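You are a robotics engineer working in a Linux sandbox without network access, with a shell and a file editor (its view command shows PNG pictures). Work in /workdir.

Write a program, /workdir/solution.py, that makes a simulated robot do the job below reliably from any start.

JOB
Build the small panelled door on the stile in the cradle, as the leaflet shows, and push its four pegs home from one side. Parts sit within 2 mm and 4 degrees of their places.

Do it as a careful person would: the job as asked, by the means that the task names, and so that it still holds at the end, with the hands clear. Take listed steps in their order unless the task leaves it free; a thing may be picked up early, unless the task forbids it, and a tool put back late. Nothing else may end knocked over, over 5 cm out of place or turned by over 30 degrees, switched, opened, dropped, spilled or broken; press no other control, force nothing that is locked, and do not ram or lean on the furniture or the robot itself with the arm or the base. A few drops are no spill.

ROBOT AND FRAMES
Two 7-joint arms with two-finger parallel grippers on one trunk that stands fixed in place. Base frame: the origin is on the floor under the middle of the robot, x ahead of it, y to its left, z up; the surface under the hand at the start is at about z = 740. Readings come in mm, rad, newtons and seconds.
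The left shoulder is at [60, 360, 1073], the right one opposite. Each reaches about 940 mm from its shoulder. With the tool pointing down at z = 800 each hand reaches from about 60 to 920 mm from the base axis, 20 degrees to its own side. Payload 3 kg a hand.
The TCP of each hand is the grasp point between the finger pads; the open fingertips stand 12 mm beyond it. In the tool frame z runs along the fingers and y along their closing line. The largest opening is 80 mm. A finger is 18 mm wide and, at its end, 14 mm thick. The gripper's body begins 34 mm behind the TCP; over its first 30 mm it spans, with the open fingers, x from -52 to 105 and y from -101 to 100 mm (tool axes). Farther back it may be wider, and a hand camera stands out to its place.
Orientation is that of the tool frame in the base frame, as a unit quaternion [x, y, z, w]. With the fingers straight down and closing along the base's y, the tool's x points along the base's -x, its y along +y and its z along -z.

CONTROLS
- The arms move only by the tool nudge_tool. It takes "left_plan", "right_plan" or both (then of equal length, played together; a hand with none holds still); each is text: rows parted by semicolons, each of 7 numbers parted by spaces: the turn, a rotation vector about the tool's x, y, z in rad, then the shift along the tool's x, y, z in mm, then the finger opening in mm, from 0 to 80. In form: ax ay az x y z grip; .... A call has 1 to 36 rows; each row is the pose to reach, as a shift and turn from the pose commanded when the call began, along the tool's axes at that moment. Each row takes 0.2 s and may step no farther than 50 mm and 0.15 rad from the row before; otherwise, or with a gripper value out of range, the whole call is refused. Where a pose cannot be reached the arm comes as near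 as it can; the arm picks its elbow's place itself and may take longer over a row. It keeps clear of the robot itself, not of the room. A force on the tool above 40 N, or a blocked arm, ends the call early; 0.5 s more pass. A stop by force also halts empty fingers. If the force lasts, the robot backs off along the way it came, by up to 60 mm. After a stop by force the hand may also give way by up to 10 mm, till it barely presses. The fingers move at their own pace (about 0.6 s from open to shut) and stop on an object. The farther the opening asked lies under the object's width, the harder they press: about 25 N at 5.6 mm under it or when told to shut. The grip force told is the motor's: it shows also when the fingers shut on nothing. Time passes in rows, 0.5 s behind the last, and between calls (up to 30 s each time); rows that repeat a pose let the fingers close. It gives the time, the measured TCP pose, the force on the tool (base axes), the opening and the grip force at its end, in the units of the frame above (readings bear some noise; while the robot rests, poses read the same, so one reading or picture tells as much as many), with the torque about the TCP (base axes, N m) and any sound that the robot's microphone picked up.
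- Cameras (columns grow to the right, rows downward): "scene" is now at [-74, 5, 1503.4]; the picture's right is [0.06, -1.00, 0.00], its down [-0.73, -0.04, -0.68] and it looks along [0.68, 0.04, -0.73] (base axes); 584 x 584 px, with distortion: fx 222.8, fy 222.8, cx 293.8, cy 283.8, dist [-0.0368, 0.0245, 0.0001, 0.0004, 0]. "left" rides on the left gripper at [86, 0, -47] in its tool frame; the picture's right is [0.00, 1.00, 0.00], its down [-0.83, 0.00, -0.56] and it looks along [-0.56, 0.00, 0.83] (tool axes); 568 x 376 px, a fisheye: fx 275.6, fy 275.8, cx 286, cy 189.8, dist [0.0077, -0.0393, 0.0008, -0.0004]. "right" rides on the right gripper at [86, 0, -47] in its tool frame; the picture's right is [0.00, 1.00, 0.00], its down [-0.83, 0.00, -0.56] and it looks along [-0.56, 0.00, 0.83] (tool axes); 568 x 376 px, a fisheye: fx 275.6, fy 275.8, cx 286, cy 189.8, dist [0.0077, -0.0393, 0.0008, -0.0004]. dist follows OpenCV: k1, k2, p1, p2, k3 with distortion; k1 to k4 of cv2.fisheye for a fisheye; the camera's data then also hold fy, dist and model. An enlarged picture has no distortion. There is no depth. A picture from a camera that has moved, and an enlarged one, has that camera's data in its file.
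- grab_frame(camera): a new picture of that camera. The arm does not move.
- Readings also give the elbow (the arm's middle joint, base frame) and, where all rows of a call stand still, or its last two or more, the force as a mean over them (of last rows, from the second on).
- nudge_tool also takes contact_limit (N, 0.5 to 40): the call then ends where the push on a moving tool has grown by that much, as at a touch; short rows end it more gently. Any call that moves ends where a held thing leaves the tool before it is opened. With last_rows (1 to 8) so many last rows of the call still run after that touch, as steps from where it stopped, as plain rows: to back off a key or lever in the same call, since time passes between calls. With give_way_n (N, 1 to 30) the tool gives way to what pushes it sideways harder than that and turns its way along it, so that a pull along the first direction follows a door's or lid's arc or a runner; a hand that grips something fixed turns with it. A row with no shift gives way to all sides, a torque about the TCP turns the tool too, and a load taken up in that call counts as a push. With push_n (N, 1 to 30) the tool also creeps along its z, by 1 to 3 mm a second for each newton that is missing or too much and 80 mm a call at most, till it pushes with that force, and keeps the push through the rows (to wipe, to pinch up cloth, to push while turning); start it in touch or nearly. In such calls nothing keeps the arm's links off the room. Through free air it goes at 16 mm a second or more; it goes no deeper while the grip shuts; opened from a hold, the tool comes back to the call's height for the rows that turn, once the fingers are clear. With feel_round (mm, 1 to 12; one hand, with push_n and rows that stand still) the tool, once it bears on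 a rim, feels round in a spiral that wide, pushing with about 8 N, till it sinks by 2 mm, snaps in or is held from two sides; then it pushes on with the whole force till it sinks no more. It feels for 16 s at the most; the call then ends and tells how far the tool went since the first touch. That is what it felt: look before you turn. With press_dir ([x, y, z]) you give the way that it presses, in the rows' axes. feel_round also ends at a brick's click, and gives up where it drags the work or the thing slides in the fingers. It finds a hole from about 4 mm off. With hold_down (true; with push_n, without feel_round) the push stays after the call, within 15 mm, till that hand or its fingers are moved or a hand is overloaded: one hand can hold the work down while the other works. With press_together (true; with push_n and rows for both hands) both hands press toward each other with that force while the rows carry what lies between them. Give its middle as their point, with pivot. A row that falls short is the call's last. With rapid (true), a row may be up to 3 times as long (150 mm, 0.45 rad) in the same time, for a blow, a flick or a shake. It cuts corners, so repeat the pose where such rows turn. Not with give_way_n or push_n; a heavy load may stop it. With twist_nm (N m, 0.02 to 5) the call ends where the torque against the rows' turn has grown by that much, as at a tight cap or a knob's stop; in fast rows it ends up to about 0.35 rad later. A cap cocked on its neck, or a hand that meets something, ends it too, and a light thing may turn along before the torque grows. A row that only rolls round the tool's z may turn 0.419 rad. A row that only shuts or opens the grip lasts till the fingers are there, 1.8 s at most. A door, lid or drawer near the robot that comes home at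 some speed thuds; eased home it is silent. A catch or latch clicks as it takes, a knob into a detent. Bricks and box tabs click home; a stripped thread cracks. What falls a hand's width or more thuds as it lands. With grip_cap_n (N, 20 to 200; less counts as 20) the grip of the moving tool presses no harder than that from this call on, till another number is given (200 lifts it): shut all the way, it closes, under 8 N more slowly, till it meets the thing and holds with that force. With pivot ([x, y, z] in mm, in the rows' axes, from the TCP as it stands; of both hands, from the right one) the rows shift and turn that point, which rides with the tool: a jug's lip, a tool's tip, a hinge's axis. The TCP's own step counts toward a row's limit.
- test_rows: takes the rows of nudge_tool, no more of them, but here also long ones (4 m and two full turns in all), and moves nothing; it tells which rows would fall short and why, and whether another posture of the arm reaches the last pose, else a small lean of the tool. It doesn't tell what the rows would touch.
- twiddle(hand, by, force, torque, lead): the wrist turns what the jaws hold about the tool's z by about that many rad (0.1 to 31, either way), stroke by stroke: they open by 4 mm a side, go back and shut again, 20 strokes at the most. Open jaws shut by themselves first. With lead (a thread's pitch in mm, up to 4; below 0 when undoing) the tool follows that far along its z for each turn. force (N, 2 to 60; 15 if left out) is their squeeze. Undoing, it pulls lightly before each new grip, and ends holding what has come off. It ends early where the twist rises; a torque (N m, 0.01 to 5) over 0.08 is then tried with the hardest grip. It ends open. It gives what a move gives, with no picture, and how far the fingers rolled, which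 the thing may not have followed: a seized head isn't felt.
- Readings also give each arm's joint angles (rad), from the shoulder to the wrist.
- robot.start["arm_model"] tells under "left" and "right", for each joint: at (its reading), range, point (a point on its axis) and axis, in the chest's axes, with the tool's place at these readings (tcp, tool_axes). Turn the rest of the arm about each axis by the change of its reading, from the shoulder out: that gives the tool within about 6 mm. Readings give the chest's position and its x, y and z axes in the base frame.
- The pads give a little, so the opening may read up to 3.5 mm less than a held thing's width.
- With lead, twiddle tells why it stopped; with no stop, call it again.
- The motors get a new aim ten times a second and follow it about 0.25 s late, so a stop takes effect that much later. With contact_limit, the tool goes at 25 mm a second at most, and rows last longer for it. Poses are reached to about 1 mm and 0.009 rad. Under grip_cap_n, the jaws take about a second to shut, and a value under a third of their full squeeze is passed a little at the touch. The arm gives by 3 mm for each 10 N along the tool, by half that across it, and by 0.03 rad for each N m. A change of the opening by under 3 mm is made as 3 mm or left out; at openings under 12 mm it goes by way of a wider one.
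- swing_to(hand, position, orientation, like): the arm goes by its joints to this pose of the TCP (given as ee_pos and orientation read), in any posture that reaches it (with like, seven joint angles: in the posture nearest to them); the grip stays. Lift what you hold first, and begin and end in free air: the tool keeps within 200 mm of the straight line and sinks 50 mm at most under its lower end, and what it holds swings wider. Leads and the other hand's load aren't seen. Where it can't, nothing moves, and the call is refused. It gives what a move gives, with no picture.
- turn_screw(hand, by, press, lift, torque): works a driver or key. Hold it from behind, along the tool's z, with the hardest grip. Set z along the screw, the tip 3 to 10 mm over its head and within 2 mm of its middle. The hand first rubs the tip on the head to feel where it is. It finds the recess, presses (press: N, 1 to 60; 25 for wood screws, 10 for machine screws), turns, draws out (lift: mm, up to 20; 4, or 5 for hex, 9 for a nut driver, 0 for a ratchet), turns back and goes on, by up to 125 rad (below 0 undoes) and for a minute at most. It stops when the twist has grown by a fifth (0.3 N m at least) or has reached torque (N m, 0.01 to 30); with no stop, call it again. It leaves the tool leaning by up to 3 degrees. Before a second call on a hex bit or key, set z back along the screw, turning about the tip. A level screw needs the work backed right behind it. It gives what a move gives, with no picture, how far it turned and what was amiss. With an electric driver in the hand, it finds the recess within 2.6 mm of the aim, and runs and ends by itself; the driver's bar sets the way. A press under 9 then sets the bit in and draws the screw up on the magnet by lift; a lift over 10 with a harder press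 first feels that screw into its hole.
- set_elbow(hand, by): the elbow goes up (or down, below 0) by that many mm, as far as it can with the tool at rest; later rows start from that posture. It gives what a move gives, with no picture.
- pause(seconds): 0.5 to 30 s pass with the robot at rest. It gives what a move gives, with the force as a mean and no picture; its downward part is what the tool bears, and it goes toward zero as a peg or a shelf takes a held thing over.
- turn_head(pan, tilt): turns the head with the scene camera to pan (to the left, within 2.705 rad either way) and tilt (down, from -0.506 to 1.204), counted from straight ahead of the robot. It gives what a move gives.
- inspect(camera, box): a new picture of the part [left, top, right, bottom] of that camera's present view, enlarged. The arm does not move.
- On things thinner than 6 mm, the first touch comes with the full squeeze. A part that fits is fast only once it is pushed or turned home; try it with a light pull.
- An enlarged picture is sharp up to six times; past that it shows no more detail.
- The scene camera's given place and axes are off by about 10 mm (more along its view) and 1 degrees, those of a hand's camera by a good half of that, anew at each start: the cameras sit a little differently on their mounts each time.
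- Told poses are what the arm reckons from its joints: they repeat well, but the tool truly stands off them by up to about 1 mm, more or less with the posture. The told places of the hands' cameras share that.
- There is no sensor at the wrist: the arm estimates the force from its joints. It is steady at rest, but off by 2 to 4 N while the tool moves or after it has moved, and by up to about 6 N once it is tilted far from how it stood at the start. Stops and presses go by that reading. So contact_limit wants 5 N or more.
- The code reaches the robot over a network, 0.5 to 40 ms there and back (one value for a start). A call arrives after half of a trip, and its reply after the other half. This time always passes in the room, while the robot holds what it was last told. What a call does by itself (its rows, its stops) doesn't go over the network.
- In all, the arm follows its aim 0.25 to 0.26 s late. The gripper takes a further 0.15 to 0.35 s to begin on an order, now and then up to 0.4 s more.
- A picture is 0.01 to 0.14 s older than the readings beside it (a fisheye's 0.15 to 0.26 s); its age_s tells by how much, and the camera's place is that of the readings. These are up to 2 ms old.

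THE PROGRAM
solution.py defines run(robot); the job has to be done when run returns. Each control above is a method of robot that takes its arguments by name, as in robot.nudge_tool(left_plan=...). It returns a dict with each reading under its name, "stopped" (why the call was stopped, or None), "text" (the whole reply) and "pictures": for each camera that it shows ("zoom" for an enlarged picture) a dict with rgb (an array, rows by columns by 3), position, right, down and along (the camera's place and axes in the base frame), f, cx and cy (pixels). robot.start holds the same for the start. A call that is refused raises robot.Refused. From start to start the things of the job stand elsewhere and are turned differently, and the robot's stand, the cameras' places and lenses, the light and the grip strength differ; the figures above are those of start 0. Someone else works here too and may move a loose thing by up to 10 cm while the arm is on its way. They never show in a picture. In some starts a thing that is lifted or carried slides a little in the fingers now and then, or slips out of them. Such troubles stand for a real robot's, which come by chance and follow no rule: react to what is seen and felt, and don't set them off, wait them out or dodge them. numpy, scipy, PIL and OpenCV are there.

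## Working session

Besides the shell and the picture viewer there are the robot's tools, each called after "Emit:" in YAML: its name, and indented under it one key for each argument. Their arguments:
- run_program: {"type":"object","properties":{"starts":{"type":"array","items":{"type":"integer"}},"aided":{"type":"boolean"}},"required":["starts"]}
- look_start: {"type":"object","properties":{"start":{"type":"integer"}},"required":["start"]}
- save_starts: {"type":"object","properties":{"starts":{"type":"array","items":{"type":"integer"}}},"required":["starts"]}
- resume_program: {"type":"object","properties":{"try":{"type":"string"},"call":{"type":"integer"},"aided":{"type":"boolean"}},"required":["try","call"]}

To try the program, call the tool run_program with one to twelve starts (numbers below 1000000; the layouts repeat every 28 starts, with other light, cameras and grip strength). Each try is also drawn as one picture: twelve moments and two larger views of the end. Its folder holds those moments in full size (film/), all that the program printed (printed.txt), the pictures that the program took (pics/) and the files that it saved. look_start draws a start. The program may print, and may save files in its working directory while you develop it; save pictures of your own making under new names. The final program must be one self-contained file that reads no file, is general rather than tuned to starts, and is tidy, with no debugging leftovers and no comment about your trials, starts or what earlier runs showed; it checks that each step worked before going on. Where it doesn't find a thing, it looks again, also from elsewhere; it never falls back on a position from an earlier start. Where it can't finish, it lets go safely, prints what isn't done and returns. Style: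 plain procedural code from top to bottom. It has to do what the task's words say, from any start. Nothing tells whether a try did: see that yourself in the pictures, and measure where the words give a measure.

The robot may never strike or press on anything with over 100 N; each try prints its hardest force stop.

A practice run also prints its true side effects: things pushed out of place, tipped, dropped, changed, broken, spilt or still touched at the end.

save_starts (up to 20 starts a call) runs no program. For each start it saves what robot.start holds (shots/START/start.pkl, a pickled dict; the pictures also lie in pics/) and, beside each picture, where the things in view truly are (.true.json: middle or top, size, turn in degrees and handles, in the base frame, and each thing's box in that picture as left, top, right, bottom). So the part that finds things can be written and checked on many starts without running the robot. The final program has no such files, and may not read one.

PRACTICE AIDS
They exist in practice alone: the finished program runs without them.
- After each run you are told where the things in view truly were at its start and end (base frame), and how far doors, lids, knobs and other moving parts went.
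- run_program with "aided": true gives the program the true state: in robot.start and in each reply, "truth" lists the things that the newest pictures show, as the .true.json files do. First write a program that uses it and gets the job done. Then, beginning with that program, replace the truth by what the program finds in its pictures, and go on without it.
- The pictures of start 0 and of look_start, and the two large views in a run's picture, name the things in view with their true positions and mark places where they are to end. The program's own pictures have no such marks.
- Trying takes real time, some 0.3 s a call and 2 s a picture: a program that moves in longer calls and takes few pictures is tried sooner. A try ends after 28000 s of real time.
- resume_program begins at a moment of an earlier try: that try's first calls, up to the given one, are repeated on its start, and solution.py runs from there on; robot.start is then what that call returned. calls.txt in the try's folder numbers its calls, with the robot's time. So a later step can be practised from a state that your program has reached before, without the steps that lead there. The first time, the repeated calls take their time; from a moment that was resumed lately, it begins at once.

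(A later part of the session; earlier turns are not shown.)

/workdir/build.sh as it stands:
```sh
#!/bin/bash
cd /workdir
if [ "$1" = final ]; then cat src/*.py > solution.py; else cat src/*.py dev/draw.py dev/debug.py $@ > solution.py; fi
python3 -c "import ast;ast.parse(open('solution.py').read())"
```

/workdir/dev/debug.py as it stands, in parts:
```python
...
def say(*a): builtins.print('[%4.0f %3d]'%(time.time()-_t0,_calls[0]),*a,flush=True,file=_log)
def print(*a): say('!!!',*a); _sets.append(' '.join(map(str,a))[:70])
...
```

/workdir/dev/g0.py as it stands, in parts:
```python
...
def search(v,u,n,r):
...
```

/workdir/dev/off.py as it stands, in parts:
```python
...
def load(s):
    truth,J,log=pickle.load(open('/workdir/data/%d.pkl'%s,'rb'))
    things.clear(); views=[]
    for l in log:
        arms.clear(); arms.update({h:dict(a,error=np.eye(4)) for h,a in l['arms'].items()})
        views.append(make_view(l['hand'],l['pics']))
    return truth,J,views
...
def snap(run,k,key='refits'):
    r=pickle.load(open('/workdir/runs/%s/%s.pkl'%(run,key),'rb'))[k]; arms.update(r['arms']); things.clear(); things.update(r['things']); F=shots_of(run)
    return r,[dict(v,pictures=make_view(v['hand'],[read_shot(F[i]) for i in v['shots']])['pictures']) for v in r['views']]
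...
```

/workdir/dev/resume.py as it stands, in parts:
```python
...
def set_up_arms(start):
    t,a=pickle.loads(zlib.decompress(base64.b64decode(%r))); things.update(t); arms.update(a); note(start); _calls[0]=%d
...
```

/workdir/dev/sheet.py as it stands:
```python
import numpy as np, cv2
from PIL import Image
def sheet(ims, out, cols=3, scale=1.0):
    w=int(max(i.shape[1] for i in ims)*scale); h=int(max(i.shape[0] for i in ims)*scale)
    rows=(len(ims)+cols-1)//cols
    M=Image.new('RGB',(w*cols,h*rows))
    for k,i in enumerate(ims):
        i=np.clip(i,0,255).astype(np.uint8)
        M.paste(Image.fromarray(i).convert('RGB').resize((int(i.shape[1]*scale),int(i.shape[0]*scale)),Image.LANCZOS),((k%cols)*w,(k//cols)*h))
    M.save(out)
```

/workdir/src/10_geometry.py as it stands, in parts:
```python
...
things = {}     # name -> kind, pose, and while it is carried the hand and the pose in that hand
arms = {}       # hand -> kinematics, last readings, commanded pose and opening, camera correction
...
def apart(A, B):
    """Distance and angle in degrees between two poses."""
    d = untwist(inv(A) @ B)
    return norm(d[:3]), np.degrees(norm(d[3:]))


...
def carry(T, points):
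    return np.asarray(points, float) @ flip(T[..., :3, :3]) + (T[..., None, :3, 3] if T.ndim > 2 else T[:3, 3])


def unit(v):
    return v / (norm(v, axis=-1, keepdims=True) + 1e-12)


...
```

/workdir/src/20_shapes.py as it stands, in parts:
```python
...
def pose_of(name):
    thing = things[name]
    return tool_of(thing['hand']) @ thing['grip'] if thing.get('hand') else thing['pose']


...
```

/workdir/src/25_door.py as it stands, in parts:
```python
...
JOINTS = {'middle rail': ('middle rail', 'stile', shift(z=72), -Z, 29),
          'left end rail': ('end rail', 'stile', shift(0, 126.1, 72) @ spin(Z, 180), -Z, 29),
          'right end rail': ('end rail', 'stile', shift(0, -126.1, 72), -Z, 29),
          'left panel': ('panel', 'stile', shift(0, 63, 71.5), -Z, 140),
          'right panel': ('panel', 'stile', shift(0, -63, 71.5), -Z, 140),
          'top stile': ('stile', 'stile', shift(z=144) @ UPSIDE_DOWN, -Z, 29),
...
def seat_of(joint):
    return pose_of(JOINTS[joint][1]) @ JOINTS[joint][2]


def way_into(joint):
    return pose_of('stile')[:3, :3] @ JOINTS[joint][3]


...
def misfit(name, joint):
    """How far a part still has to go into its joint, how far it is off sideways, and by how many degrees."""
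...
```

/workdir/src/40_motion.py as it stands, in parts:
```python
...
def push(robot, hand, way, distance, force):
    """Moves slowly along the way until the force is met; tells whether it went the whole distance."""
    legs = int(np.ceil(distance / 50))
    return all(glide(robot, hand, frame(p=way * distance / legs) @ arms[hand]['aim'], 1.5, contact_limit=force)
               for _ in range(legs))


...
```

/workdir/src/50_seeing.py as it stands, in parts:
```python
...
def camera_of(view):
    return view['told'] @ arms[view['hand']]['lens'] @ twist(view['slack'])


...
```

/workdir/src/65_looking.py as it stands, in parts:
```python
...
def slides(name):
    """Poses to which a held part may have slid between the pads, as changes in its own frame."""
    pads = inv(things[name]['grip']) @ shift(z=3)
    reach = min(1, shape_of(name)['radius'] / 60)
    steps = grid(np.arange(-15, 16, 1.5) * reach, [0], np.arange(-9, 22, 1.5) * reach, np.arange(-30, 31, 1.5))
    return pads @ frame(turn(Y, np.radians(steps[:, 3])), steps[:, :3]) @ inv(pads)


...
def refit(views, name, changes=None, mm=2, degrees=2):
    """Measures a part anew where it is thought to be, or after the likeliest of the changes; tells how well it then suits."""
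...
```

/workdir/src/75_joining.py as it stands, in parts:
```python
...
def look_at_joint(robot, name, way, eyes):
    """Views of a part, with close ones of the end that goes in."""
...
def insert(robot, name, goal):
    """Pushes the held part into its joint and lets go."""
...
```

View /tmp/m.png

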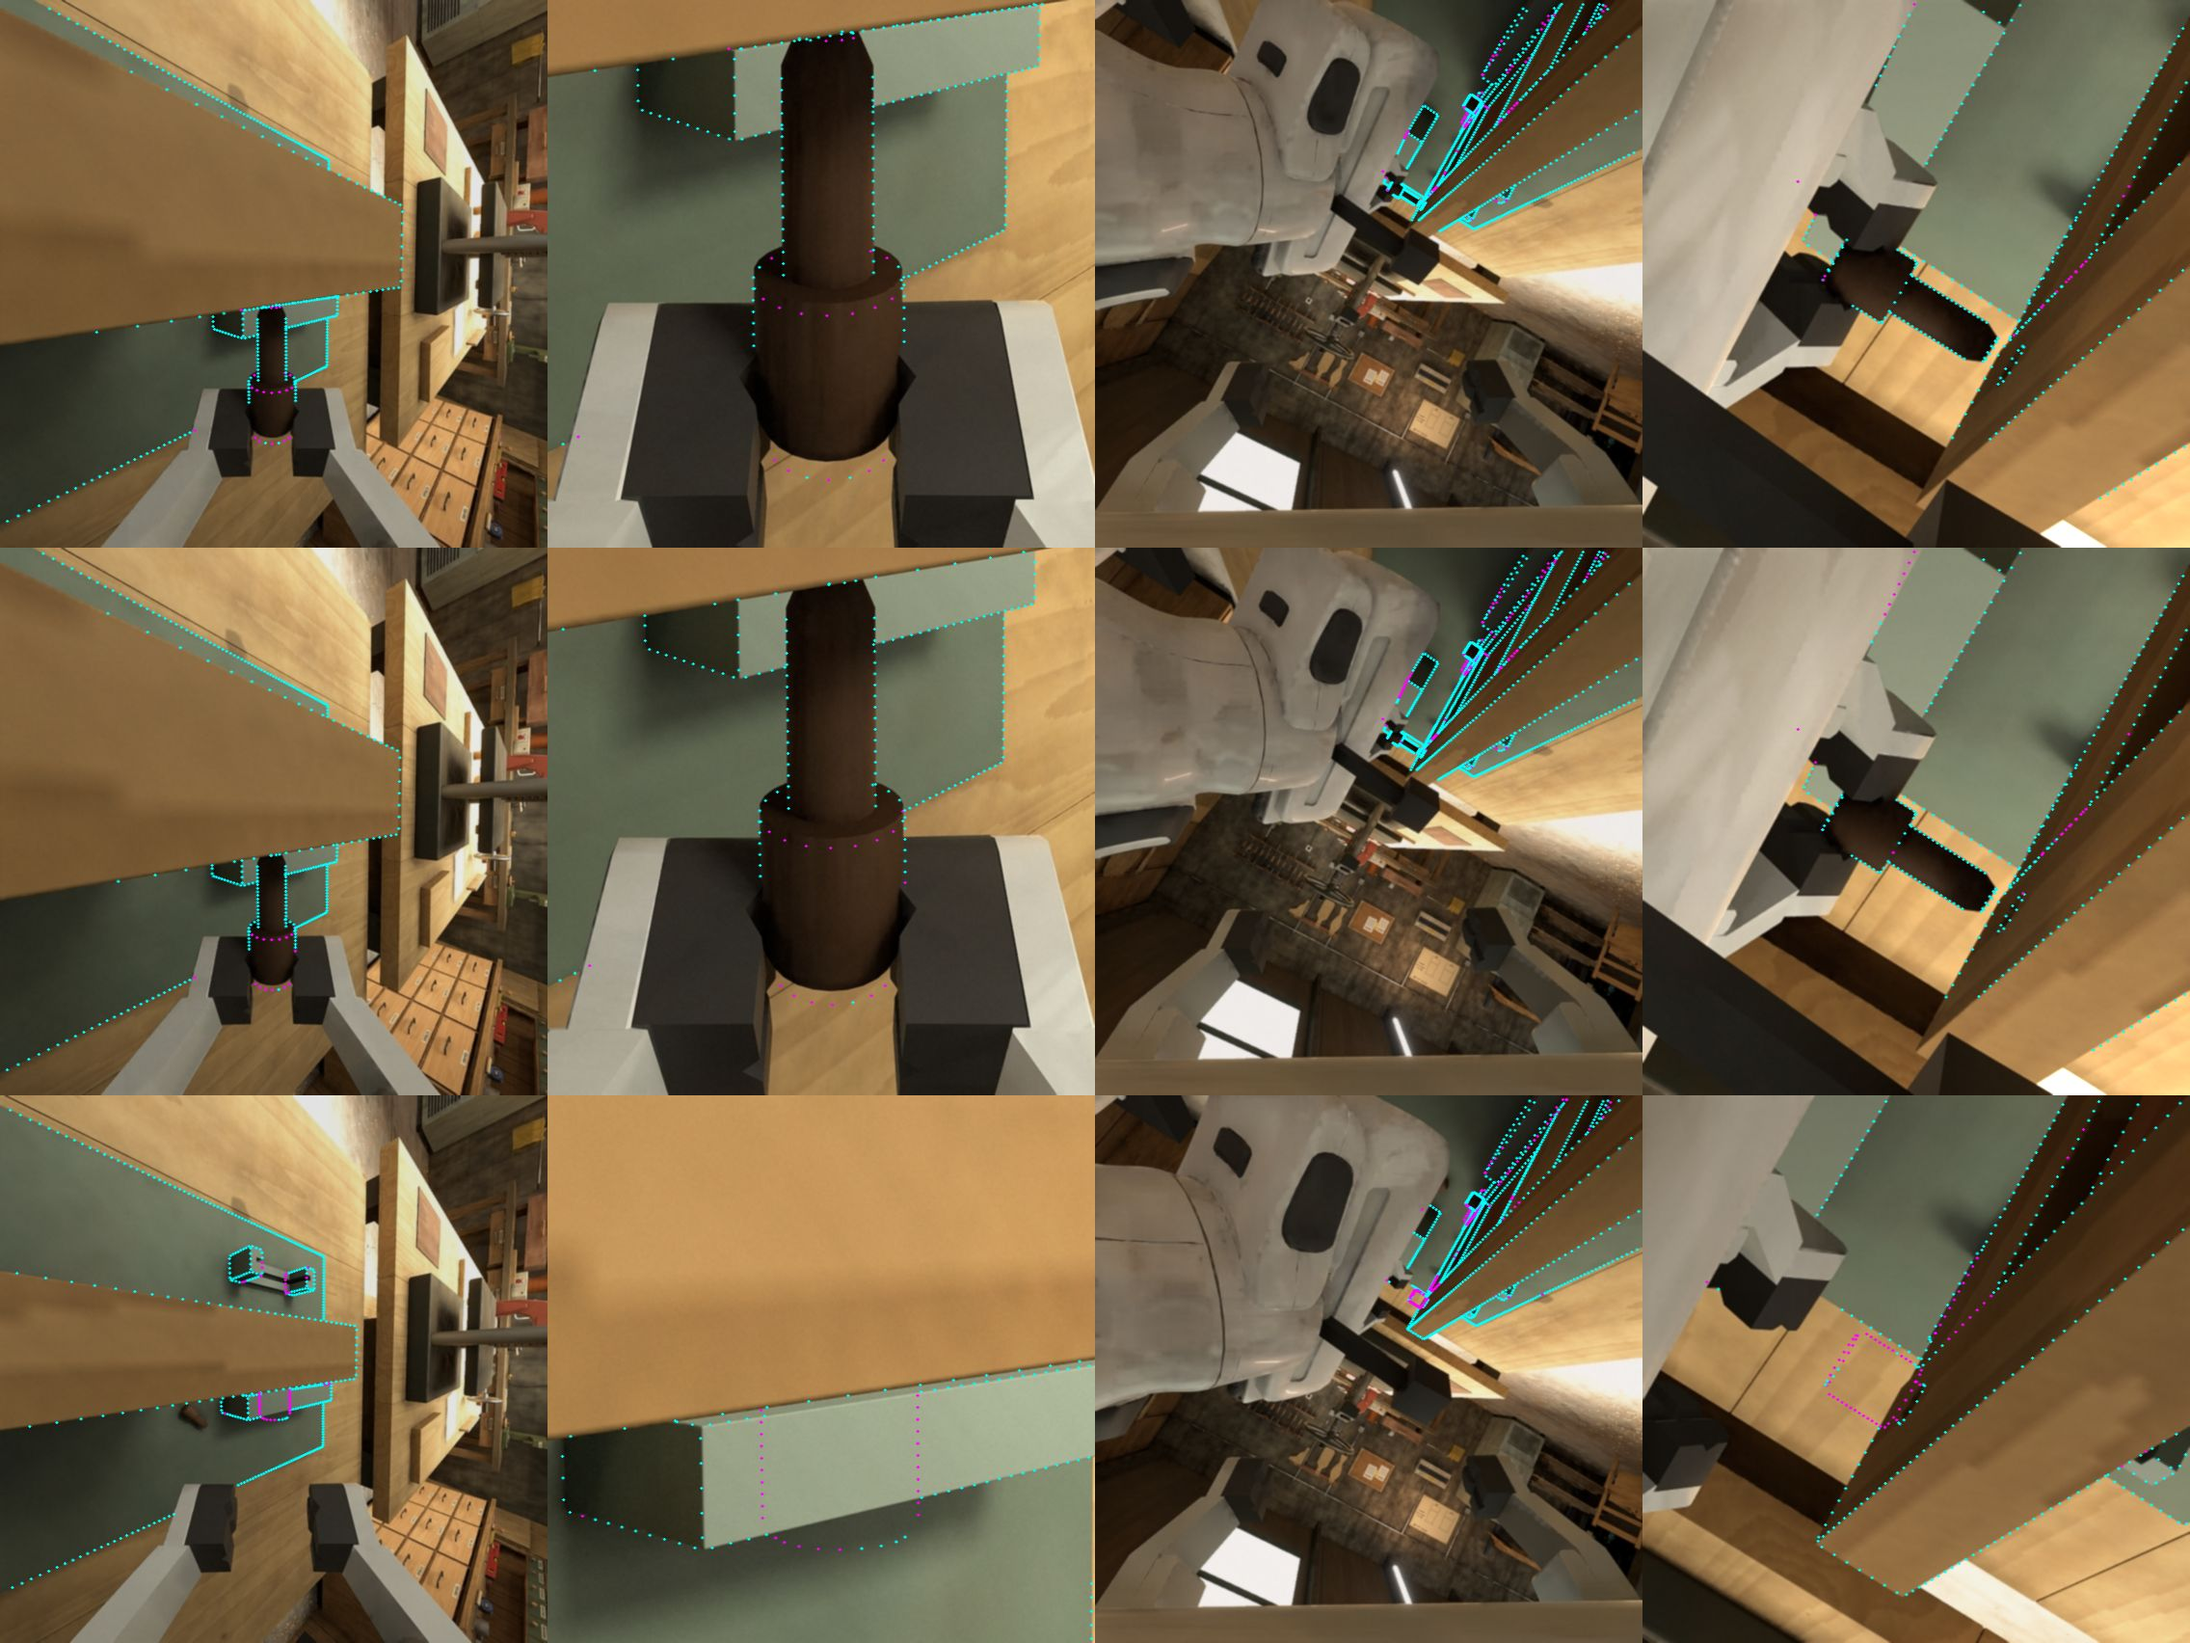

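```bash
cd /workdir && python3 - <<'E'
import glob,re
rows=[]
for f in sorted(glob.glob('runs/*/log.txt')):
    L=open(f).read().split('\n')
    cur=None
    for l in L:
        if '] insert peg' in l:
            cur=[f.split('/')[1], ' '.join(l.split('insert peg')[1].split()[1:3]), l.split('short')[1][:30]]; rows.append(cur)
        elif '--- step' in l: cur=None
        elif cur is not None and ' push ' in l:
            m=re.search(r'asked (\S+) went (\S+) limit (\d+) (\w+) F (.*)',l); cur.append('%s/%s %s %s'%(m[2],m[1],m[4][0],m[5]))
        elif cur is not None and 'SEATED' in l: cur.append(re.search(r'peg (\[.*?\])',l)[1])
        elif cur is not None and '!!!' in l: cur.append(l[12:])
print(len(rows))
for r in rows:
    if r[0]>='016': print(' | '.join(r))
E
```

```text
105
017_start1 | lower right |  0 z [ 0.86 -0.01 -0.52] | 26.2/29.3 F [-0.3 -1.3 -0.6] | [0.02 0.44 1.85]
017_start1 | lower left |  0 z [ 0.86  0.08 -0.51] | 25.7/29.1 F [ 2.  -2.8  0.2] | [-0.08  0.69  2.62]
017_start1 | upper right |  0 z [ 0.49 -0.62 -0.62] | 28.9/29.1 T [-3.6  0.5  1.6] | [4.1  0.68 4.78]
017_start1 | upper left |  0 z [ 0.49  0.62 -0.61] | 28.6/29.2 T [ 2.3 -3.4 -0.1] | [0.03 0.46 2.51]
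017_start3 | lower right |  0 z [ 0.86 -0.19 -0.47] | 25.9/29.4 F [-3.4  2.2 -1.7] | [0.01 0.7  2.62]
017_start3 | lower left |  0 z [ 0.85  0.08 -0.52] | 25.9/29.2 F [-2.9  1.  -0.8] | [0.01 0.66 2.6 ]
017_start3 | upper left |  0 z [ 0.48  0.63 -0.62] | 29.1/29.3 T [-0.9  2.1  1. ] | [0.49 0.32 3.23]
017_start3 | upper right |  0 z [ 0.46  0.02 -0.89] | 29.1/29.1 T [-3.2  0.9 -0.7] | [0.07 0.31 3.14]
017_start6 | lower left |  0 z [ 0.86 -0.06 -0.5 ] | 6.1/29.0 F [-3.6 -4.1  3.5] | 5.4/29.1 F [-4.5 -3.   2.8] | 5.7/29.3 F [-1.8 -3.4  2.9] | !! the peg 4 would not go in
017_start6 | lower left |  6 z [ 0.81  0.22 -0.54] | 19.3/19.8 T [-4.1 -3.6  3.2] | [6.07 0.99 5.05]
017_start6 | lower right |  0 z [ 0.86 -0.29 -0.42] | 26.2/28.4 F [-4.  -3.   2.8] | [-0.29  0.72  2.8 ]
017_start6 | upper left |  0 z [ 0.48 -0.23 -0.85] | 29.5/29.3 T [-4.7 -4.1  1.5] | [0.05 0.24 3.56]
017_start6 | upper right |  0 z [ 0.47  0.22 -0.85] | 29.4/29.7 T [-5.9 -2.7  2.1] | [0.01 0.14 3.13]
017_start8 | lower right |  0 z [ 0.87  0.02 -0.5 ] | 25.6/29.1 F [-4.2 -1.9 -0.1] | [0.26 0.5  2.33]
017_start8 | lower left |  0 z [ 0.87  0.24 -0.44] | 26.4/29.3 F [-5.5 -1.2 -1.6] | [-0.32  0.75  0.32]
017_start8 | upper right |  0 z [ 0.49 -0.63 -0.61] | 28.8/29.0 T [-0.3  2.  -0.4] | [0.34 0.23 2.61]
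017_start8 | upper left |  0 z [ 0.46  0.63 -0.63] | 29.2/29.4 T [ 0.6 -2.8  4.8] | [0.16 0.62 3.09]
019_start10 | lower right |  0 z [ 0.87 -0.05 -0.49] | 25.2/28.6 F [-0.5  2.3 -1. ] | [0.04 0.61 2.75]
019_start10 | lower left |  0 z [ 0.84 -0.06 -0.54] | 26.1/28.6 T [-3.9  1.6  0.8] | [0.18 0.2  2.44]
019_start10 | upper right |  0 z [ 0.5  -0.75 -0.43] | 30.3/30.0 T [-0.4  1.7  1.4] | [0.39 0.38 3.76]
019_start10 | upper left |  0 z [ 0.5   0.61 -0.61] | 29.4/29.5 T [-0.5  3.2  0.8] | [4.11 0.75 5.52]
019_start11 | lower right |  0 z [ 0.85 -0.08 -0.52] | 26.1/29.4 F [-3.   0.3  0.6] | [-0.01  0.63  2.72]
019_start11 | lower left |  0 z [ 0.86  0.07 -0.51] | 25.7/29.2 F [-3.2  0.   0.9] | [0.09 0.46 2.84]
019_start11 | upper left |  0 z [ 0.48  0.6  -0.64] | 29.4/29.5 T [-2.4  1.2  1.5] | [0.08 0.39 2.89]
019_start11 | upper right |  0 z [ 0.47 -0.76 -0.46] | 29.8/29.5 T [-2. -1.  1.] | [-0.24  0.39  5.28]
019_start12 | lower right |  0 z [ 0.86 -0.08 -0.51] | 25.9/29.2 F [ 1.9 -0.4  0. ] | [0.13 0.23 2.75]
019_start12 | lower left |  0 z [ 0.86  0.19 -0.47] | 25.6/28.9 F [ 0.3 -0.4 -0.8] | [0.52 0.77 2.61]
019_start12 | upper right |  0 z [ 0.5  -0.62 -0.61] | 28.7/29.3 T [-0.4 -1.7 -2.2] | [0.8  0.37 2.54]
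019_start12 | upper left |  0 z [ 0.52  0.03 -0.86] | 29.6/29.5 T [-0.2 -0.4 -0.5] | [0.06 0.42 2.5 ]
019_start4 | lower left |  0 z [ 0.86 -0.06 -0.5 ] | 25.3/28.7 F [-0.3  0.8 -0.1] | [-0.07  0.69  3.19]
019_start4 | lower right |  0 z [ 0.85 -0.07 -0.52] | 26.5/29.3 F [-0.9  0.8  0.5] | [0.09 0.36 2.97]
019_start4 | upper left |  0 z [ 0.47  0.23 -0.85] | 28.7/29.2 T [-0.9  1.   1.4] | [0.25 0.35 3.66]
019_start4 | upper right |  0 z [ 0.49  0.43 -0.76] | 28.6/29.1 T [-1.7 -0.3  0.4] | [0.73 0.38 2.99]
020_start13 | lower right |  0 z [ 0.86 -0.   -0.51] | 26.1/27.3 T [-1.1  0.4  0.4] | [0.16 0.43 2.38]
020_start13 | lower left |  0 z [ 0.84  0.14 -0.53] | 25.6/27.3 F [ 0.  -0.4  0.4] | [0.08 0.24 2.24]
020_start13 | upper right |  0 z [ 0.48 -0.75 -0.45] | 27.6/27.6 T [-2.5  0.5  2.6] | [0.04 0.75 2.86]
020_start13 | upper left |  0 z [ 0.49  0.44 -0.75] | 27.6/27.5 T [ 2.1 -1.3  0.4] | [-0.2   0.07  2.96]
020_start28 | lower right |  0 z [ 0.86 -0.07 -0.51] | 25.5/27.0 T [-0.8 -0.2 -0.6] | [0.02 0.21 3.09]
020_start28 | lower left |  0 z [ 0.86 -0.09 -0.5 ] | 25.9/27.8 F [1.5 0.3 0.9] | [0.1  0.73 2.46]
020_start28 | upper right |  0 z [ 0.48 -0.76 -0.45] | 26.5/26.9 T [-0.2 -0.1  1.4] | [-0.11  0.41  2.59]
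020_start28 | upper left |  0 z [ 0.48  0.61 -0.63] | 26.5/27.0 T [-0.8  1.6 -0.7] | [-0.1   0.3   2.96]
020_start29 | lower right |  0 z [ 0.86 -0.   -0.51] | 25.8/27.5 T [-4.1  1.2  1.3] | [0.07 0.41 1.72]
020_start29 | lower left |  0 z [ 0.86  0.08 -0.51] | 25.7/27.5 T [-5.5  1.4 -0.8] | [0.13 0.45 2.8 ]
020_start29 | upper right |  0 z [ 0.48 -0.76 -0.44] | 26.6/27.3 T [ 0.3  1.1 -1.3] | [0.01 0.21 2.75]
020_start29 | upper left |  0 z [ 0.48  0.23 -0.85] | 27.8/27.6 T [-1.8  2.6 -0.1] | [-0.08  0.42  2.71]
020_start30 | lower right |  0 z [ 0.87 -0.06 -0.49] | 26.0/27.5 T [-3.7  2.4 -2. ] | [-0.01  0.63  2.78]
020_start30 | lower left |  0 z [ 0.86 -0.05 -0.5 ] | 25.0/26.5 T [-1.2  2.6 -2.2] | [0.31 0.54 2.78]
020_start30 | upper right |  0 z [ 0.45 -0.76 -0.47] | 27.0/27.7 T [ 0.4  1.2 -1.6] | [-0.2   0.29  3.71]
020_start30 | upper left |  0 z [ 0.48  0.64 -0.61] | 26.8/27.3 T [-1.4  1.7 -3. ] | [-0.04  0.39  2.99]
020_start31 | lower left |  0 z [ 0.86 -0.06 -0.5 ] | 25.4/27.0 T [-5.  -2.4  0.3] | [0.07 0.34 2.23]
020_start31 | lower right |  0 z [ 0.87 -0.18 -0.46] | 26.1/27.6 T [-5.4  0.2 -0.3] | [-0.13  0.55  2.34]
020_start31 | upper left |  0 z [ 0.48  0.62 -0.63] | 27.0/27.2 T [-2.6  0.9  1.7] | [-0.07  0.34  3.02]
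020_start31 | upper right |  0 z [ 0.47 -0.   -0.88] | 28.2/27.5 T [-1.  -0.5  2. ] | [-0.09  0.36  3.51]
020_start34 | lower left |  0 z [ 0.86  0.04 -0.52] | 26.8/27.8 T [-3.2 -1.2  1.8] | [-0.13  0.66  1.98]
020_start34 | lower right |  0 z [ 0.86 -0.2  -0.48] | 25.1/26.6 T [-3.   0.4  0.7] | [0.14 0.21 2.43]
020_start34 | upper left |  0 z [ 0.5  -0.59 -0.63] | 26.2/27.1 T [ 1.   0.8 -0.5] | [0.01 0.53 2.71]
020_start34 | upper right |  0 z [ 0.46  0.25 -0.85] | 27.9/27.8 T [-0.8 -0.1  0.2] | [-0.14  0.39  3.39]
020_start35 | lower right |  0 z [ 0.86 -0.02 -0.52] | 25.5/27.2 T [-4.1  2.1 -0.9] | [0.11 0.49 2.06]
020_start35 | lower left |  0 z [ 0.86  0.25 -0.45] | 25.9/27.5 T [-4.8  3.2 -0.3] | [0.1  0.15 2.78]
020_start35 | upper right |  0 z [ 0.47 -0.64 -0.61] | 26.8/27.4 T [-1.9 -0.7 -1.3] | [0.46 0.45 4.15]
020_start35 | upper left |  0 z [ 0.49  0.62 -0.61] | 26.2/26.4 T [-1.6 -0.6 -0.7] | [-0.03  0.59  3.05]
034_start9 | lower right |  0 z [ 0.86 -0.07 -0.5 ] | 25.5/27.5 T [-3.3 -0.4  2.7] | [-0.09  0.48  2.81]
034_start9 | lower left |  0 z [ 0.87  0.06 -0.49] | 26.2/27.0 T [-1.   0.8  1.9] | [-0.07  0.73  2.69]
034_start9 | upper right |  0 z [ 0.47 -0.77 -0.43] | 26.9/27.4 T [ 2.2  0.7 -1. ] | [-0.11  0.47  3.08]
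034_start9 | upper left |  0 z [ 0.47  0.63 -0.61] | 27.7/27.8 T [ 0.6 -0.5  3.2] | [-0.1   0.62  3.16]
036_start15 | lower right |  0 z [ 0.85 -0.01 -0.53] | 24.7/26.5 T [-5.5  0.2 -3.9] | [-0.03  0.33  1.86]
036_start15 | lower left |  0 z [ 0.82  0.28 -0.49] | 26.3/27.7 T [-6.3  2.6 -3.5] | [-0.12  0.6   2.55]
036_start15 | upper right |  0 z [ 0.43 -0.63 -0.65] | 27.4/27.3 T [ 0.   1.3 -0.4] | [0.03 0.61 2.38]
036_start15 | upper left |  0 z [ 0.53  0.6  -0.6 ] | 27.6/27.5 T [-1.  -2.8  0.7] | [-0.06  0.31  3.05]
036_start37 | lower right |  0 z [ 0.86 -0.06 -0.51] | 26.2/27.6 T [-6.5 -0.7 -1. ] | [-0.06  0.43  2.65]
036_start37 | lower left |  0 z [ 0.86  0.07 -0.51] | 25.9/27.6 F [-2.7  0.6 -0.7] | [0.01 0.71 2.94]
036_start37 | upper left |  0 z [ 0.47  0.01 -0.88] | 27.2/27.1 T [-2.2  0.4 -0.1] | [-0.29  0.39  4.37]
036_start37 | upper right |  0 z [ 0.48 -0.21 -0.85] | 27.1/27.5 T [-3.6 -0.7 -0.5] | [-0.15  0.31  2.89]
038_start14 | lower left |  0 z [ 0.86  0.07 -0.51] | 26.4/27.6 F [-2.4  1.8 -1.2] | [-0.01  0.69  2.74]
038_start14 | lower right |  0 z [ 0.84 -0.32 -0.43] | 25.6/27.2 T [-2.3  0.5  1.2] | [-0.05  0.69  2.58]
038_start14 | upper right |  0 z [ 0.48  0.24 -0.84] | 26.6/27.2 T [-2.3  0.8 -1.2] | [-0.19  0.58  2.1 ]
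038_start14 | upper left |  0 z [ 0.47  0.63 -0.62] | 27.3/27.5 T [-2.6 -0.6 -0.1] | [-0.09  0.55  2.98]
038_start22 | lower right |  0 z [ 0.88 -0.08 -0.47] | 25.7/27.2 T [-3.9  0.7  0.9] | [-0.02  0.43  2.26]
038_start22 | lower left |  0 z [ 0.87  0.17 -0.47] | 25.9/27.4 T [-7.9 -1.5  0.9] | [-0.12  0.82  2.51]
038_start22 | upper right |  0 z [ 0.47 -0.63 -0.62] | 27.4/27.2 T [-1.2  0.6  0.6] | [-0.07  0.58  2.66]
038_start22 | upper left |  0 z [ 0.49 -0.   -0.87] | 27.8/27.7 T [-2.6  1.5  1.4] | [-0.26  0.21  5.01]
038_start25 | lower left |  0 z [ 0.87 -0.05 -0.5 ] | 25.7/27.0 T [-6.3  1.1  0.7] | [-0.    0.6   1.85]
038_start25 | lower right |  0 z [ 0.87 -0.2  -0.46] | 25.2/26.7 T [-3.5  3.   1.2] | [0.02 0.21 2.34]
038_start25 | upper left |  0 z [ 0.45 -0.21 -0.86] | 26.2/27.1 T [-2.6  0.1  0.3] | [-0.16  0.17  3.63]
038_start25 | upper right |  0 z [ 0.5   0.22 -0.84] | 27.5/27.6 T [-3.1  1.3  0.4] | [-0.17  0.21  3.39]
041_start16 | lower right |  0 z [ 0.86 -0.26 -0.44] | 26.2/27.4 F [-0.7 -0.3 -2.1] | [0.08 0.36 2.37]
041_start16 | lower left |  0 z [ 0.86  0.19 -0.47] | 25.7/27.7 F [-3.7 -0.4 -0.9] | [-0.1   0.64  2.53]
041_start16 | upper right |  0 z [ 0.48  0.43 -0.76] | 26.5/26.7 T [-2.  -1.2  0.8] | [0.06 0.56 3.23]
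041_start16 | upper left |  0 z [ 0.48  0.23 -0.85] | 26.6/27.3 T [-2.7 -1.6 -1.4] | [-0.17  0.22  2.7 ]
041_start17 | lower left |  0 z [ 0.85  0.2  -0.48] | 26.7/27.9 T [-6.6  1.7 -1.2] | [-0.08  0.36  2.69]
041_start17 | lower right |  0 z [ 0.86 -0.2  -0.47] | 25.4/26.9 T [-4.4 -0.8 -1.8] | [-0.06  0.4   2.35]
041_start17 | upper left |  0 z [ 0.49  0.61 -0.62] | 26.5/27.1 T [-1.6  0.3 -0.1] | [0.05 0.5  3.16]
041_start17 | upper right |  0 z [ 0.48  0.22 -0.85] | 27.1/27.7 T [-1.6 -0.7 -0.4] | [-0.03  0.32  3.07]
041_start18 | lower right |  0 z [ 0.86 -0.19 -0.47] | 25.8/27.4 T [-2.5  0.2  1.9] | [-0.02  0.26  2.72]
041_start18 | lower left |  0 z [ 0.87 -0.06 -0.49] | 26.1/27.7 T [-4.7 -3.4  3.7] | [0.21 0.42 2.4 ]
041_start18 | upper right |  0 z [ 0.48 -0.62 -0.62] | 26.6/27.0 T [0.1 0.4 0.3] | [-0.15  0.67  3.7 ]
041_start18 | upper left |  0 z [ 0.5  -0.   -0.86] | 28.2/27.9 T [-0.2 -1.1 -1.2] | [-0.4   0.22  4.79]
041_start19 | lower left |  10 z [ 0.83 -0.06 -0.55] | 16.1/15.8 T [-2.5  0.4 -1.9] | [10.23  1.71  6.4 ]
041_start19 | lower right |  0 z [ 0.86 -0.2  -0.47] | 25.8/27.4 T [-7.2  0.1  0.6] | [0.25 0.58 3.03]
041_start19 | upper left |  0 z [ 0.51  0.61 -0.61] | 26.5/27.1 T [-2.5  0.  -1.8] | [-0.05  0.23  2.46]
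041_start19 | upper right |  0 z [ 0.49 -0.61 -0.62] | 11.9/27.5 F [-4.   1.5  1.6] | 11.8/15.6 T [-19.3  -0.5   4.3] | !! the peg 4 does not stand in its joint
041_start20 | lower left |  0 z [ 0.87  0.18 -0.47] | 26.0/27.8 T [-5.7 -2.3  0.4] | [0.1  0.62 3.17]
041_start20 | lower right |  0 z [ 0.86 -0.18 -0.48] | 26.5/27.7 T [-4.2 -1.7 -0.1] | [-0.09  0.48  2.65]
041_start20 | upper left |  0 z [ 0.49  0.63 -0.6 ] | 27.3/27.5 T [-2.2  0.2  2.2] | [-0.09  0.64  2.98]
041_start20 | upper right |  0 z [ 0.47 -0.63 -0.62] | 27.5/27.4 T [-2.7  0.2  0.7] | [-0.11  0.33  4.52]
```

```bash
cd /workdir && cat dev/off.py dev/resume.py dev/ed.py dev/draw.py; ls dev; nproc
```

```text
import sys,glob,pickle,time
sys.path.insert(0,'/workdir/dev')
from sheet import sheet
for _f in sorted(glob.glob('/workdir/src/*.py')): exec(compile(open(_f).read(),_f,'exec'))
exec(open('/workdir/dev/draw.py').read())
np.set_printoptions(precision=2,suppress=True,linewidth=170)
def load(s):
    truth,J,log=pickle.load(open('/workdir/data/%d.pkl'%s,'rb'))
    things.clear(); views=[]
    for l in log:
        arms.clear(); arms.update({h:dict(a,error=np.eye(4)) for h,a in l['arms'].items()})
        views.append(make_view(l['hand'],l['pics']))
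    return truth,J,views
import json
from PIL import Image
def shots_of(run):
    return sorted(glob.glob('/workdir/runs/%s/pics/*zoom.png'%run),key=lambda f:int(f.split('/')[-1].split('_')[0]))
def read_shot(f):
    d=json.load(open(f[:-3]+'json')); d['rgb']=np.array(Image.open(f).convert('RGB')); return d
def snap(run,k,key='refits'):
    r=pickle.load(open('/workdir/runs/%s/%s.pkl'%(run,key),'rb'))[k]; arms.update(r['arms']); things.clear(); things.update(r['things']); F=shots_of(run)
    return r,[dict(v,pictures=make_view(v['hand'],[read_shot(F[i]) for i in v['shots']])['pictures']) for v in r['views']]
def show(ims,cols,scale=1,out='/tmp/m.jpg'):
    ims=[cv2.resize(i,None,fx=scale,fy=scale,interpolation=cv2.INTER_AREA) for i in ims]; ims+=[0*ims[0]]*(-len(ims)%cols)
    Image.fromarray(np.concatenate([np.concatenate(ims[k:k+cols],1) for k in range(0,len(ims),cols)])).save(out,quality=88)
# usage: resume.py RUN CALL [call offset]  -> debug build with the saved state embedded
import sys,base64,subprocess,zlib
run,call=sys.argv[1],int(sys.argv[2])
b=base64.b64encode(zlib.compress(open('/workdir/runs/%s/state_%d.pkl'%(run,call),'rb').read())).decode()
open('/tmp/res.py','w').write('''
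import base64,zlib
def set_up_arms(start):
    t,a=pickle.loads(zlib.decompress(base64.b64decode(%r))); things.update(t); arms.update(a); note(start); _calls[0]=%d
'''%(b,call))
subprocess.run(['/workdir/build.sh','/tmp/res.py']+sys.argv[3:])

def sub(p,*pairs):
    p='/workdir/'+(p if '/' in p else 'src/'+p); s=open(p).read()
    for a,b in zip(pairs[::2],pairs[1::2]):
        assert a in s,(p,a)
        s=s.replace(a,b)
    open(p,'w').write(s)
def cut(p,a,b,new):
    p='/workdir/'+(p if '/' in p else 'src/'+p); s=open(p).read(); i=s.index(a); j=s.index(b,i) if b else len(s)
    open(p,'w').write(s[:i]+new+s[j:])
def overlay(view,k=0,names=None,scale=1,gain=None):
    pic=view['pictures'][k]; im=(pic['tone']/2)**2-10
    im=np.clip(im*(gain or 200/np.percentile(im,95)),0,255).astype(np.uint8)
    im=cv2.resize(im,None,fx=scale,fy=scale,interpolation=cv2.INTER_CUBIC)
    for name in names or things:
        m=edge_matches(view,name,1)
        if not m: continue
        Q=carry(inv(camera_of(view))@pose_of(name),shape_of(name)['points'][m['index']]); uv,on=pixels(pic,Q)
        a=agreement(m,np.zeros(len(Q)),.25).max(1)
        for x,w in zip(uv[on],a[on]): cv2.circle(im,tuple(int(round(c)) for c in ((x+.5)*scale-.5)*8),7,(0,255,255) if w>.35 else (255,0,255),-1,cv2.LINE_AA,3)
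    return im
ba.py
collect.py
debug.py
draw.py
ed.py
ex_head.py
g0.py
kin.py
kin2.py
meas.py
meas2.py
meas3.py
mont.py
off.py
resume.py
sheet.py
t1.py
t10.py
t11.py
t12.py
t13.py
t2.py
t3.py
t4.py
t5.py
t6.py
t7.py
t8.py
t9.py
x_drag.py
x_lever.py
x_stop.py
2
```

```bash
cd /workdir && cat > dev/t14.py <<'E'
exec(open('/workdir/dev/off.py').read())
import copy
run=sys.argv[1]
R=pickle.load(open('/workdir/runs/%s/refits.pkl'%run,'rb'))
for k in map(int,sys.argv[2:]):
    for sel in ([0,1],[0],[1]):
        r,views=snap(run,k-1); name=r['name']
        v=[views[i] for i in sel]
        sc=refit(v,name,slides(name))
        joint=min([j for j in JOINTS if 'peg' in j],key=lambda j:apart(seat_of(j),pose_of(name))[0])
        print(k,sel,'%.2f'%sc,joint,'tip-seat',carry(pose_of(name),21*X)-seat_of(joint)[:3,3],'seat',seat_of(joint)[:3,3],'in hand',things[name]['grip'][:3,3],[unit(pose_of(name)[:3,3]-camera_of(x)[:3,3]) for x in v],[x['slack']*[1,1,1,57,57,57] for x in v])
E
python3 dev/t14.py 041_start19 56 57 58 52
```

```text
56 [0, 1] 0.83 upper right peg tip-seat [-34.49  -0.97   0.69] seat [ 779.86 -146.46  935.82] in hand [13.03  0.33  9.83] [array([-0.44, -0.62, -0.65]), array([-0.07, -0.88, -0.47])] [array([-0.03,  0.13, -0.15,  0.1 , -0.07,  0.08]), array([-0.79,  0.38,  0.65, -0.01, -0.01,  0.31])]
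56 [0] 0.78 upper right peg tip-seat [-34.36  -0.77   0.95] seat [ 779.67 -146.65  935.7 ] in hand [12.91  0.33 10.21] [array([-0.44, -0.62, -0.65])] [array([ 0.07,  0.27,  0.2 ,  0.1 , -0.06,  0.08])]
56 [1] 0.83 upper right peg tip-seat [-34.54  -1.34   0.34] seat [ 779.77 -146.55  936.17] in hand [12.99  0.43  9.66] [array([-0.07, -0.88, -0.47])] [array([-1.05,  0.61,  0.73,  0.  ,  0.02,  0.29])]
57 [0, 1] 0.78 upper right peg tip-seat [-5.2   1.48  0.3 ] seat [ 779.86 -146.38  935.9 ] in hand [13.15  0.16  8.4 ] [array([-0.42, -0.63, -0.65]), array([ 0.03, -0.88, -0.47])] [array([-0.27, -0.48, -0.54,  0.06, -0.07,  0.03]), array([-0.79,  0.69,  0.9 ,  0.01,  0.04,  0.22])]
57 [0] 0.79 upper right peg tip-seat [-4.56  1.38  0.26] seat [ 779.69 -146.57  935.85] in hand [13.25  0.09  9.52] [array([-0.41, -0.63, -0.66])] [array([-0.16, -0.26, -0.38,  0.08, -0.06,  0.03])]
57 [1] 0.81 upper right peg tip-seat [-5.22  0.27 -0.38] seat [ 779.95 -146.22  936.03] in hand [13.4   0.31  9.21] [array([ 0.03, -0.88, -0.47])] [array([-0.74,  0.83,  0.85,  0.01,  0.05,  0.21])]
58 [0, 1] 0.78 upper right peg tip-seat [-5.1  -0.02  0.33] seat [ 779.86 -146.16  935.76] in hand [13.02  0.08  8.76] [array([-0.42, -0.63, -0.65]), array([ 0.03, -0.88, -0.47])] [array([-0.32, -0.61, -0.67,  0.04, -0.07,  0.04]), array([-0.67,  0.6 ,  0.9 ,  0.01,  0.03,  0.22])]
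58 [0] 0.79 upper right peg tip-seat [-4.53 -0.06  0.4 ] seat [ 779.72 -146.34  935.71] in hand [13.25  0.01  9.57] [array([-0.41, -0.63, -0.66])] [array([-0.23, -0.41, -0.51,  0.06, -0.06,  0.04])]
58 [1] 0.80 upper right peg tip-seat [-5.14 -0.29 -0.06] seat [ 779.94 -146.09  936.05] in hand [13.25  0.09  8.67] [array([ 0.03, -0.88, -0.47])] [array([-0.63,  0.77,  0.83,  0.02,  0.04,  0.21])]
52 [0, 1] 0.76 upper left peg tip-seat [-4.61  0.09  0.19] seat [779.94 105.48 935.97] in hand [12.88  0.23  9.76] [array([-0.4 ,  0.66, -0.63]), array([ 0.26, -0.84, -0.48])] [array([-0.83, -0.26,  0.31, -0.1 , -0.11,  0.1 ]), array([-0.69,  0.29,  0.69, -0.09, -0.01,  0.28])]
52 [0] 0.80 upper left peg tip-seat [-4.12 -1.11  1.31] seat [779.7  105.41 935.74] in hand [13.58  0.24  9.59] [array([-0.4 ,  0.66, -0.64])] [array([-0.52, -0.  ,  0.26, -0.08, -0.14,  0.08])]
52 [1] 0.78 upper left peg tip-seat [-6.23  3.31  1.97] seat [779.91 105.67 936.23] in hand [11.13 -3.96 10.22] [array([ 0.26, -0.84, -0.48])] [array([-0.85,  0.63,  0.56, -0.05,  0.02,  0.29])]
```

```bash
cd /workdir && python3 - <<'E'
import pickle,sys
sys.path.insert(0,'dev')
r=pickle.load(open('runs/041_start19/refits.pkl','rb'))[57]
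pickle.dump((r['things'],r['arms']),open('runs/041_start19/state_692.pkl','wb'))
E
cat > dev/x_peg.py <<'E'

def _run(robot):
    set_up_arms(robot.start)
    arms['right']['aim']=arms['right']['pose']
    name='peg 4'; joint='upper right peg'; eyes=('right','left')
    def see():
        v=look_at_joint(robot,name,way_into(joint),eyes); refit(v,name,slides(name)); say('misfit',misfit(name,joint),arms['right']['force'],pose_of('top stile')[:3,3])
    see()
    for k in range(7):
        push(robot,'right',way_into(joint),4 if k==0 else 2,8); see()
E
python3 dev/resume.py 041_start19 692 dev/x_peg.py
```

```text
(no output)
```

Emit:
resume_program:
  try: "041_start19"
  call: 692

```text
start 19: the program ran to its end; ended at 814 s after 71 calls; force stops 0; side effects: panel door peg3 is still touched; picture: runs/042_start19/film.png
truly, at the start (base frame, mm): end rail middle [849.0, 274.0, 763.0], turned -84.0 degrees; end rail middle [744.0, 188.0, 795.0], turned -94.0 degrees; middle rail middle [811.0, 233.0, 779.0], turned -118.0 degrees; raised panel middle [820.0, -310.0, 812.0], turned -90.0 degrees; raised panel middle [895.0, -310.0, 812.0], turned -90.0 degrees; grooved stile middle [672.0, -10.0, 772.0], turned -90.0 degrees; door peg middle [723.0, -255.0, 792.0], turned -90.0 degrees; door peg middle [723.0, -295.0, 792.0], turned -90.0 degrees; door peg middle [723.0, -335.0, 792.0], turned -90.0 degrees; door peg middle [723.0, -375.0, 792.0], turned -90.0 degrees; grooved stile middle [790.0, -20.0, 796.0], turned -90.0 degrees
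truly, at the end (base frame, mm): end rail middle [794.0, 106.0, 868.0], turned -90.0 degrees; end rail middle [795.0, -146.0, 869.0], turned 90.0 degrees; middle rail middle [794.0, -20.0, 869.0], turned 90.0 degrees; raised panel middle [794.0, -83.0, 868.0], turned -90.0 degrees; raised panel middle [794.0, 43.0, 868.0], turned 90.0 degrees; grooved stile middle [799.0, -19.0, 940.0], turned 90.0 degrees; door peg middle [783.0, 106.0, 801.0], turned -90.0 degrees; door peg middle [782.0, -145.0, 801.0], turned -90.0 degrees; door peg middle [789.0, 106.0, 936.0], turned -91.0 degrees; door peg middle [771.0, -146.0, 934.0], turned -90.0 degrees; grooved stile middle [790.0, -20.0, 796.0], turned -90.0 degrees; door jig board middle [790.0, -20.0, 772.0], turned -90.0 degrees; door leaflet middle [1078.0, 210.0, 873.0], turned -90.0 degrees
fitted 9 proud [0.4, 0.8, 0.6, 0.3, 0.3, 0.0, 0.1, 0.1, 0.4] [] 0
```

```bash
cd /workdir && cat runs/042_start19/log.txt | cut -c1-200; python3 - <<'E'
from PIL import Image
import glob,numpy as np
F=sorted(glob.glob('/workdir/runs/042_start19/v0*.jpg'))
ims=[np.array(Image.open(f))[:,568*3:] for f in F]
Image.fromarray(np.concatenate([np.concatenate(ims[:4],1),np.concatenate(ims[4:8],1)])).resize((1600,800)).save('/tmp/m.png')
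E
```

```text
[ 681 700]  refit v1 peg 4 score 0.79 n [72, 80] moved [ 0.2 -0.2 -0.3 -0.2 -0.7  0.7] at [ 753.9 -145.8  935.8] views [0.57 0.63] [0.9 1.2] gap 11.7
[ 681 700] misfit (np.float64(25.9661280558503), np.float64(0.37327143433086823), np.float64(0.16985918933750463)) [-0.8  1.3 -0.3] [791.02 -20.15 941.  ]
[ 683 701]  push right asked 4.0 went 4.3 limit 8 True F [-1.6  0.2  0.8]
[ 690 709]  refit v2 peg 4 score 0.73 n [57, 80] moved [ 0.6 -0.2 -0.1  1.  -0.5  0.8] at [ 758.9 -146.2  935.6] views [0.57 0.65] [1.  1.2] gap 11.7
[ 690 709] misfit (np.float64(20.968878492464995), np.float64(0.2515506795539054), np.float64(0.8980541440698825)) [-1.6  0.3  0.6] [791.05 -20.08 941.01]
[ 692 710]  push right asked 2.0 went 1.7 limit 8 True F [-2.2  0.5  1.8]
[ 702 718]  refit v3 peg 4 score 0.74 n [54, 80] moved [-0.5 -0.2 -0.5 -0.4 -0.  -0. ] at [ 760.1 -146.5  935.2] views [0.58 0.64] [1.  1.3] gap 11.7
[ 702 718] misfit (np.float64(21.00132087513672), np.float64(0.833387006455045), np.float64(0.916993698174351)) [-2.1  0.5  1.9] [791.65 -20.02 941.04]
[ 709 719]  push right asked 2.0 went 2.3 limit 8 True F [-2.7  2.   0.5]
[ 719 727]  refit v4 peg 4 score 0.75 n [34, 68] moved [ 0.3 -0.3 -0.7 -0.6  0.2 -0.8] at [ 762.7 -147.   934.8] views [0.44 0.46] [1.6 2.3] gap 11.7
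[ 719 727] misfit (np.float64(17.80862681557449), np.float64(1.789433444730525), np.float64(0.2348764555944578)) [-2.6  2.1  0.5] [791.61 -19.68 941.25]
[ 725 728]  push right asked 2.0 went 1.6 limit 8 True F [-3.   1.5 -0.6]
[ 736 736]  refit v5 peg 4 score 0.72 n [28, 68] moved [-1.6  0.5  0.3 -0.3  0.   0.7] at [ 762.8 -146.5  935.2] views [0.42 0.37] [1.7 2.8] gap 11.7
[ 736 736] misfit (np.float64(18.12022499368389), np.float64(1.5263452807459967), np.float64(1.154445876293727)) [-2.7  1.7 -0.4] [792.19 -19.46 941.32]
[ 742 737]  push right asked 2.0 went 1.8 limit 8 True F [-3.2  1.8  0.6]
[ 753 745]  refit v6 peg 4 score 0.73 n [15, 63] moved [ 1.8 -0.   1.4  0.6  0.6 -0.6] at [ 766.3 -146.3  936.6] views [0.38 0.35] [1.2 2.2] gap 11.7
[ 753 745] misfit (np.float64(13.894066136406927), np.float64(0.6860573441795662), np.float64(0.42972544525717504)) [-3.1  1.9  0. ] [791.39 -19.77 941.11]
[ 759 746]  push right asked 2.0 went 0.9 limit 8 True F [-6.3  0.8  1.7]
[ 769 754]  refit v7 peg 4 score 0.74 n [13, 68] moved [-0.4  2.4  1.  -1.3 -0.5  0.7] at [ 767.  -143.7  937.5] views [0.3  0.34] [0.8 1.8] gap 11.6
[ 769 754] misfit (np.float64(12.916564229414695), np.float64(2.622490102747272), np.float64(0.9971413273295265)) [-6.1  1.1  1.4] [790.84 -19.8  941.06]
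[ 775 755]  push right asked 2.0 went 0.7 limit 8 True F [-9.7 -0.5  1.3]
[ 785 763]  refit v8 peg 4 score 0.73 n [10, 65] moved [-0.2 -0.2 -0.4  0.8 -0.1  0.1] at [ 767.4 -143.7  936.8] views [0.29 0.34] [0.8 1.4] gap 11.6
[ 785 763] misfit (np.float64(12.272130617371833), np.float64(2.2500679574782345), np.float64(0.9635648704068109)) [-9.4  0.   1.2] [790.76 -19.78 941.11]
[ 785 763] end; robot time 95
```

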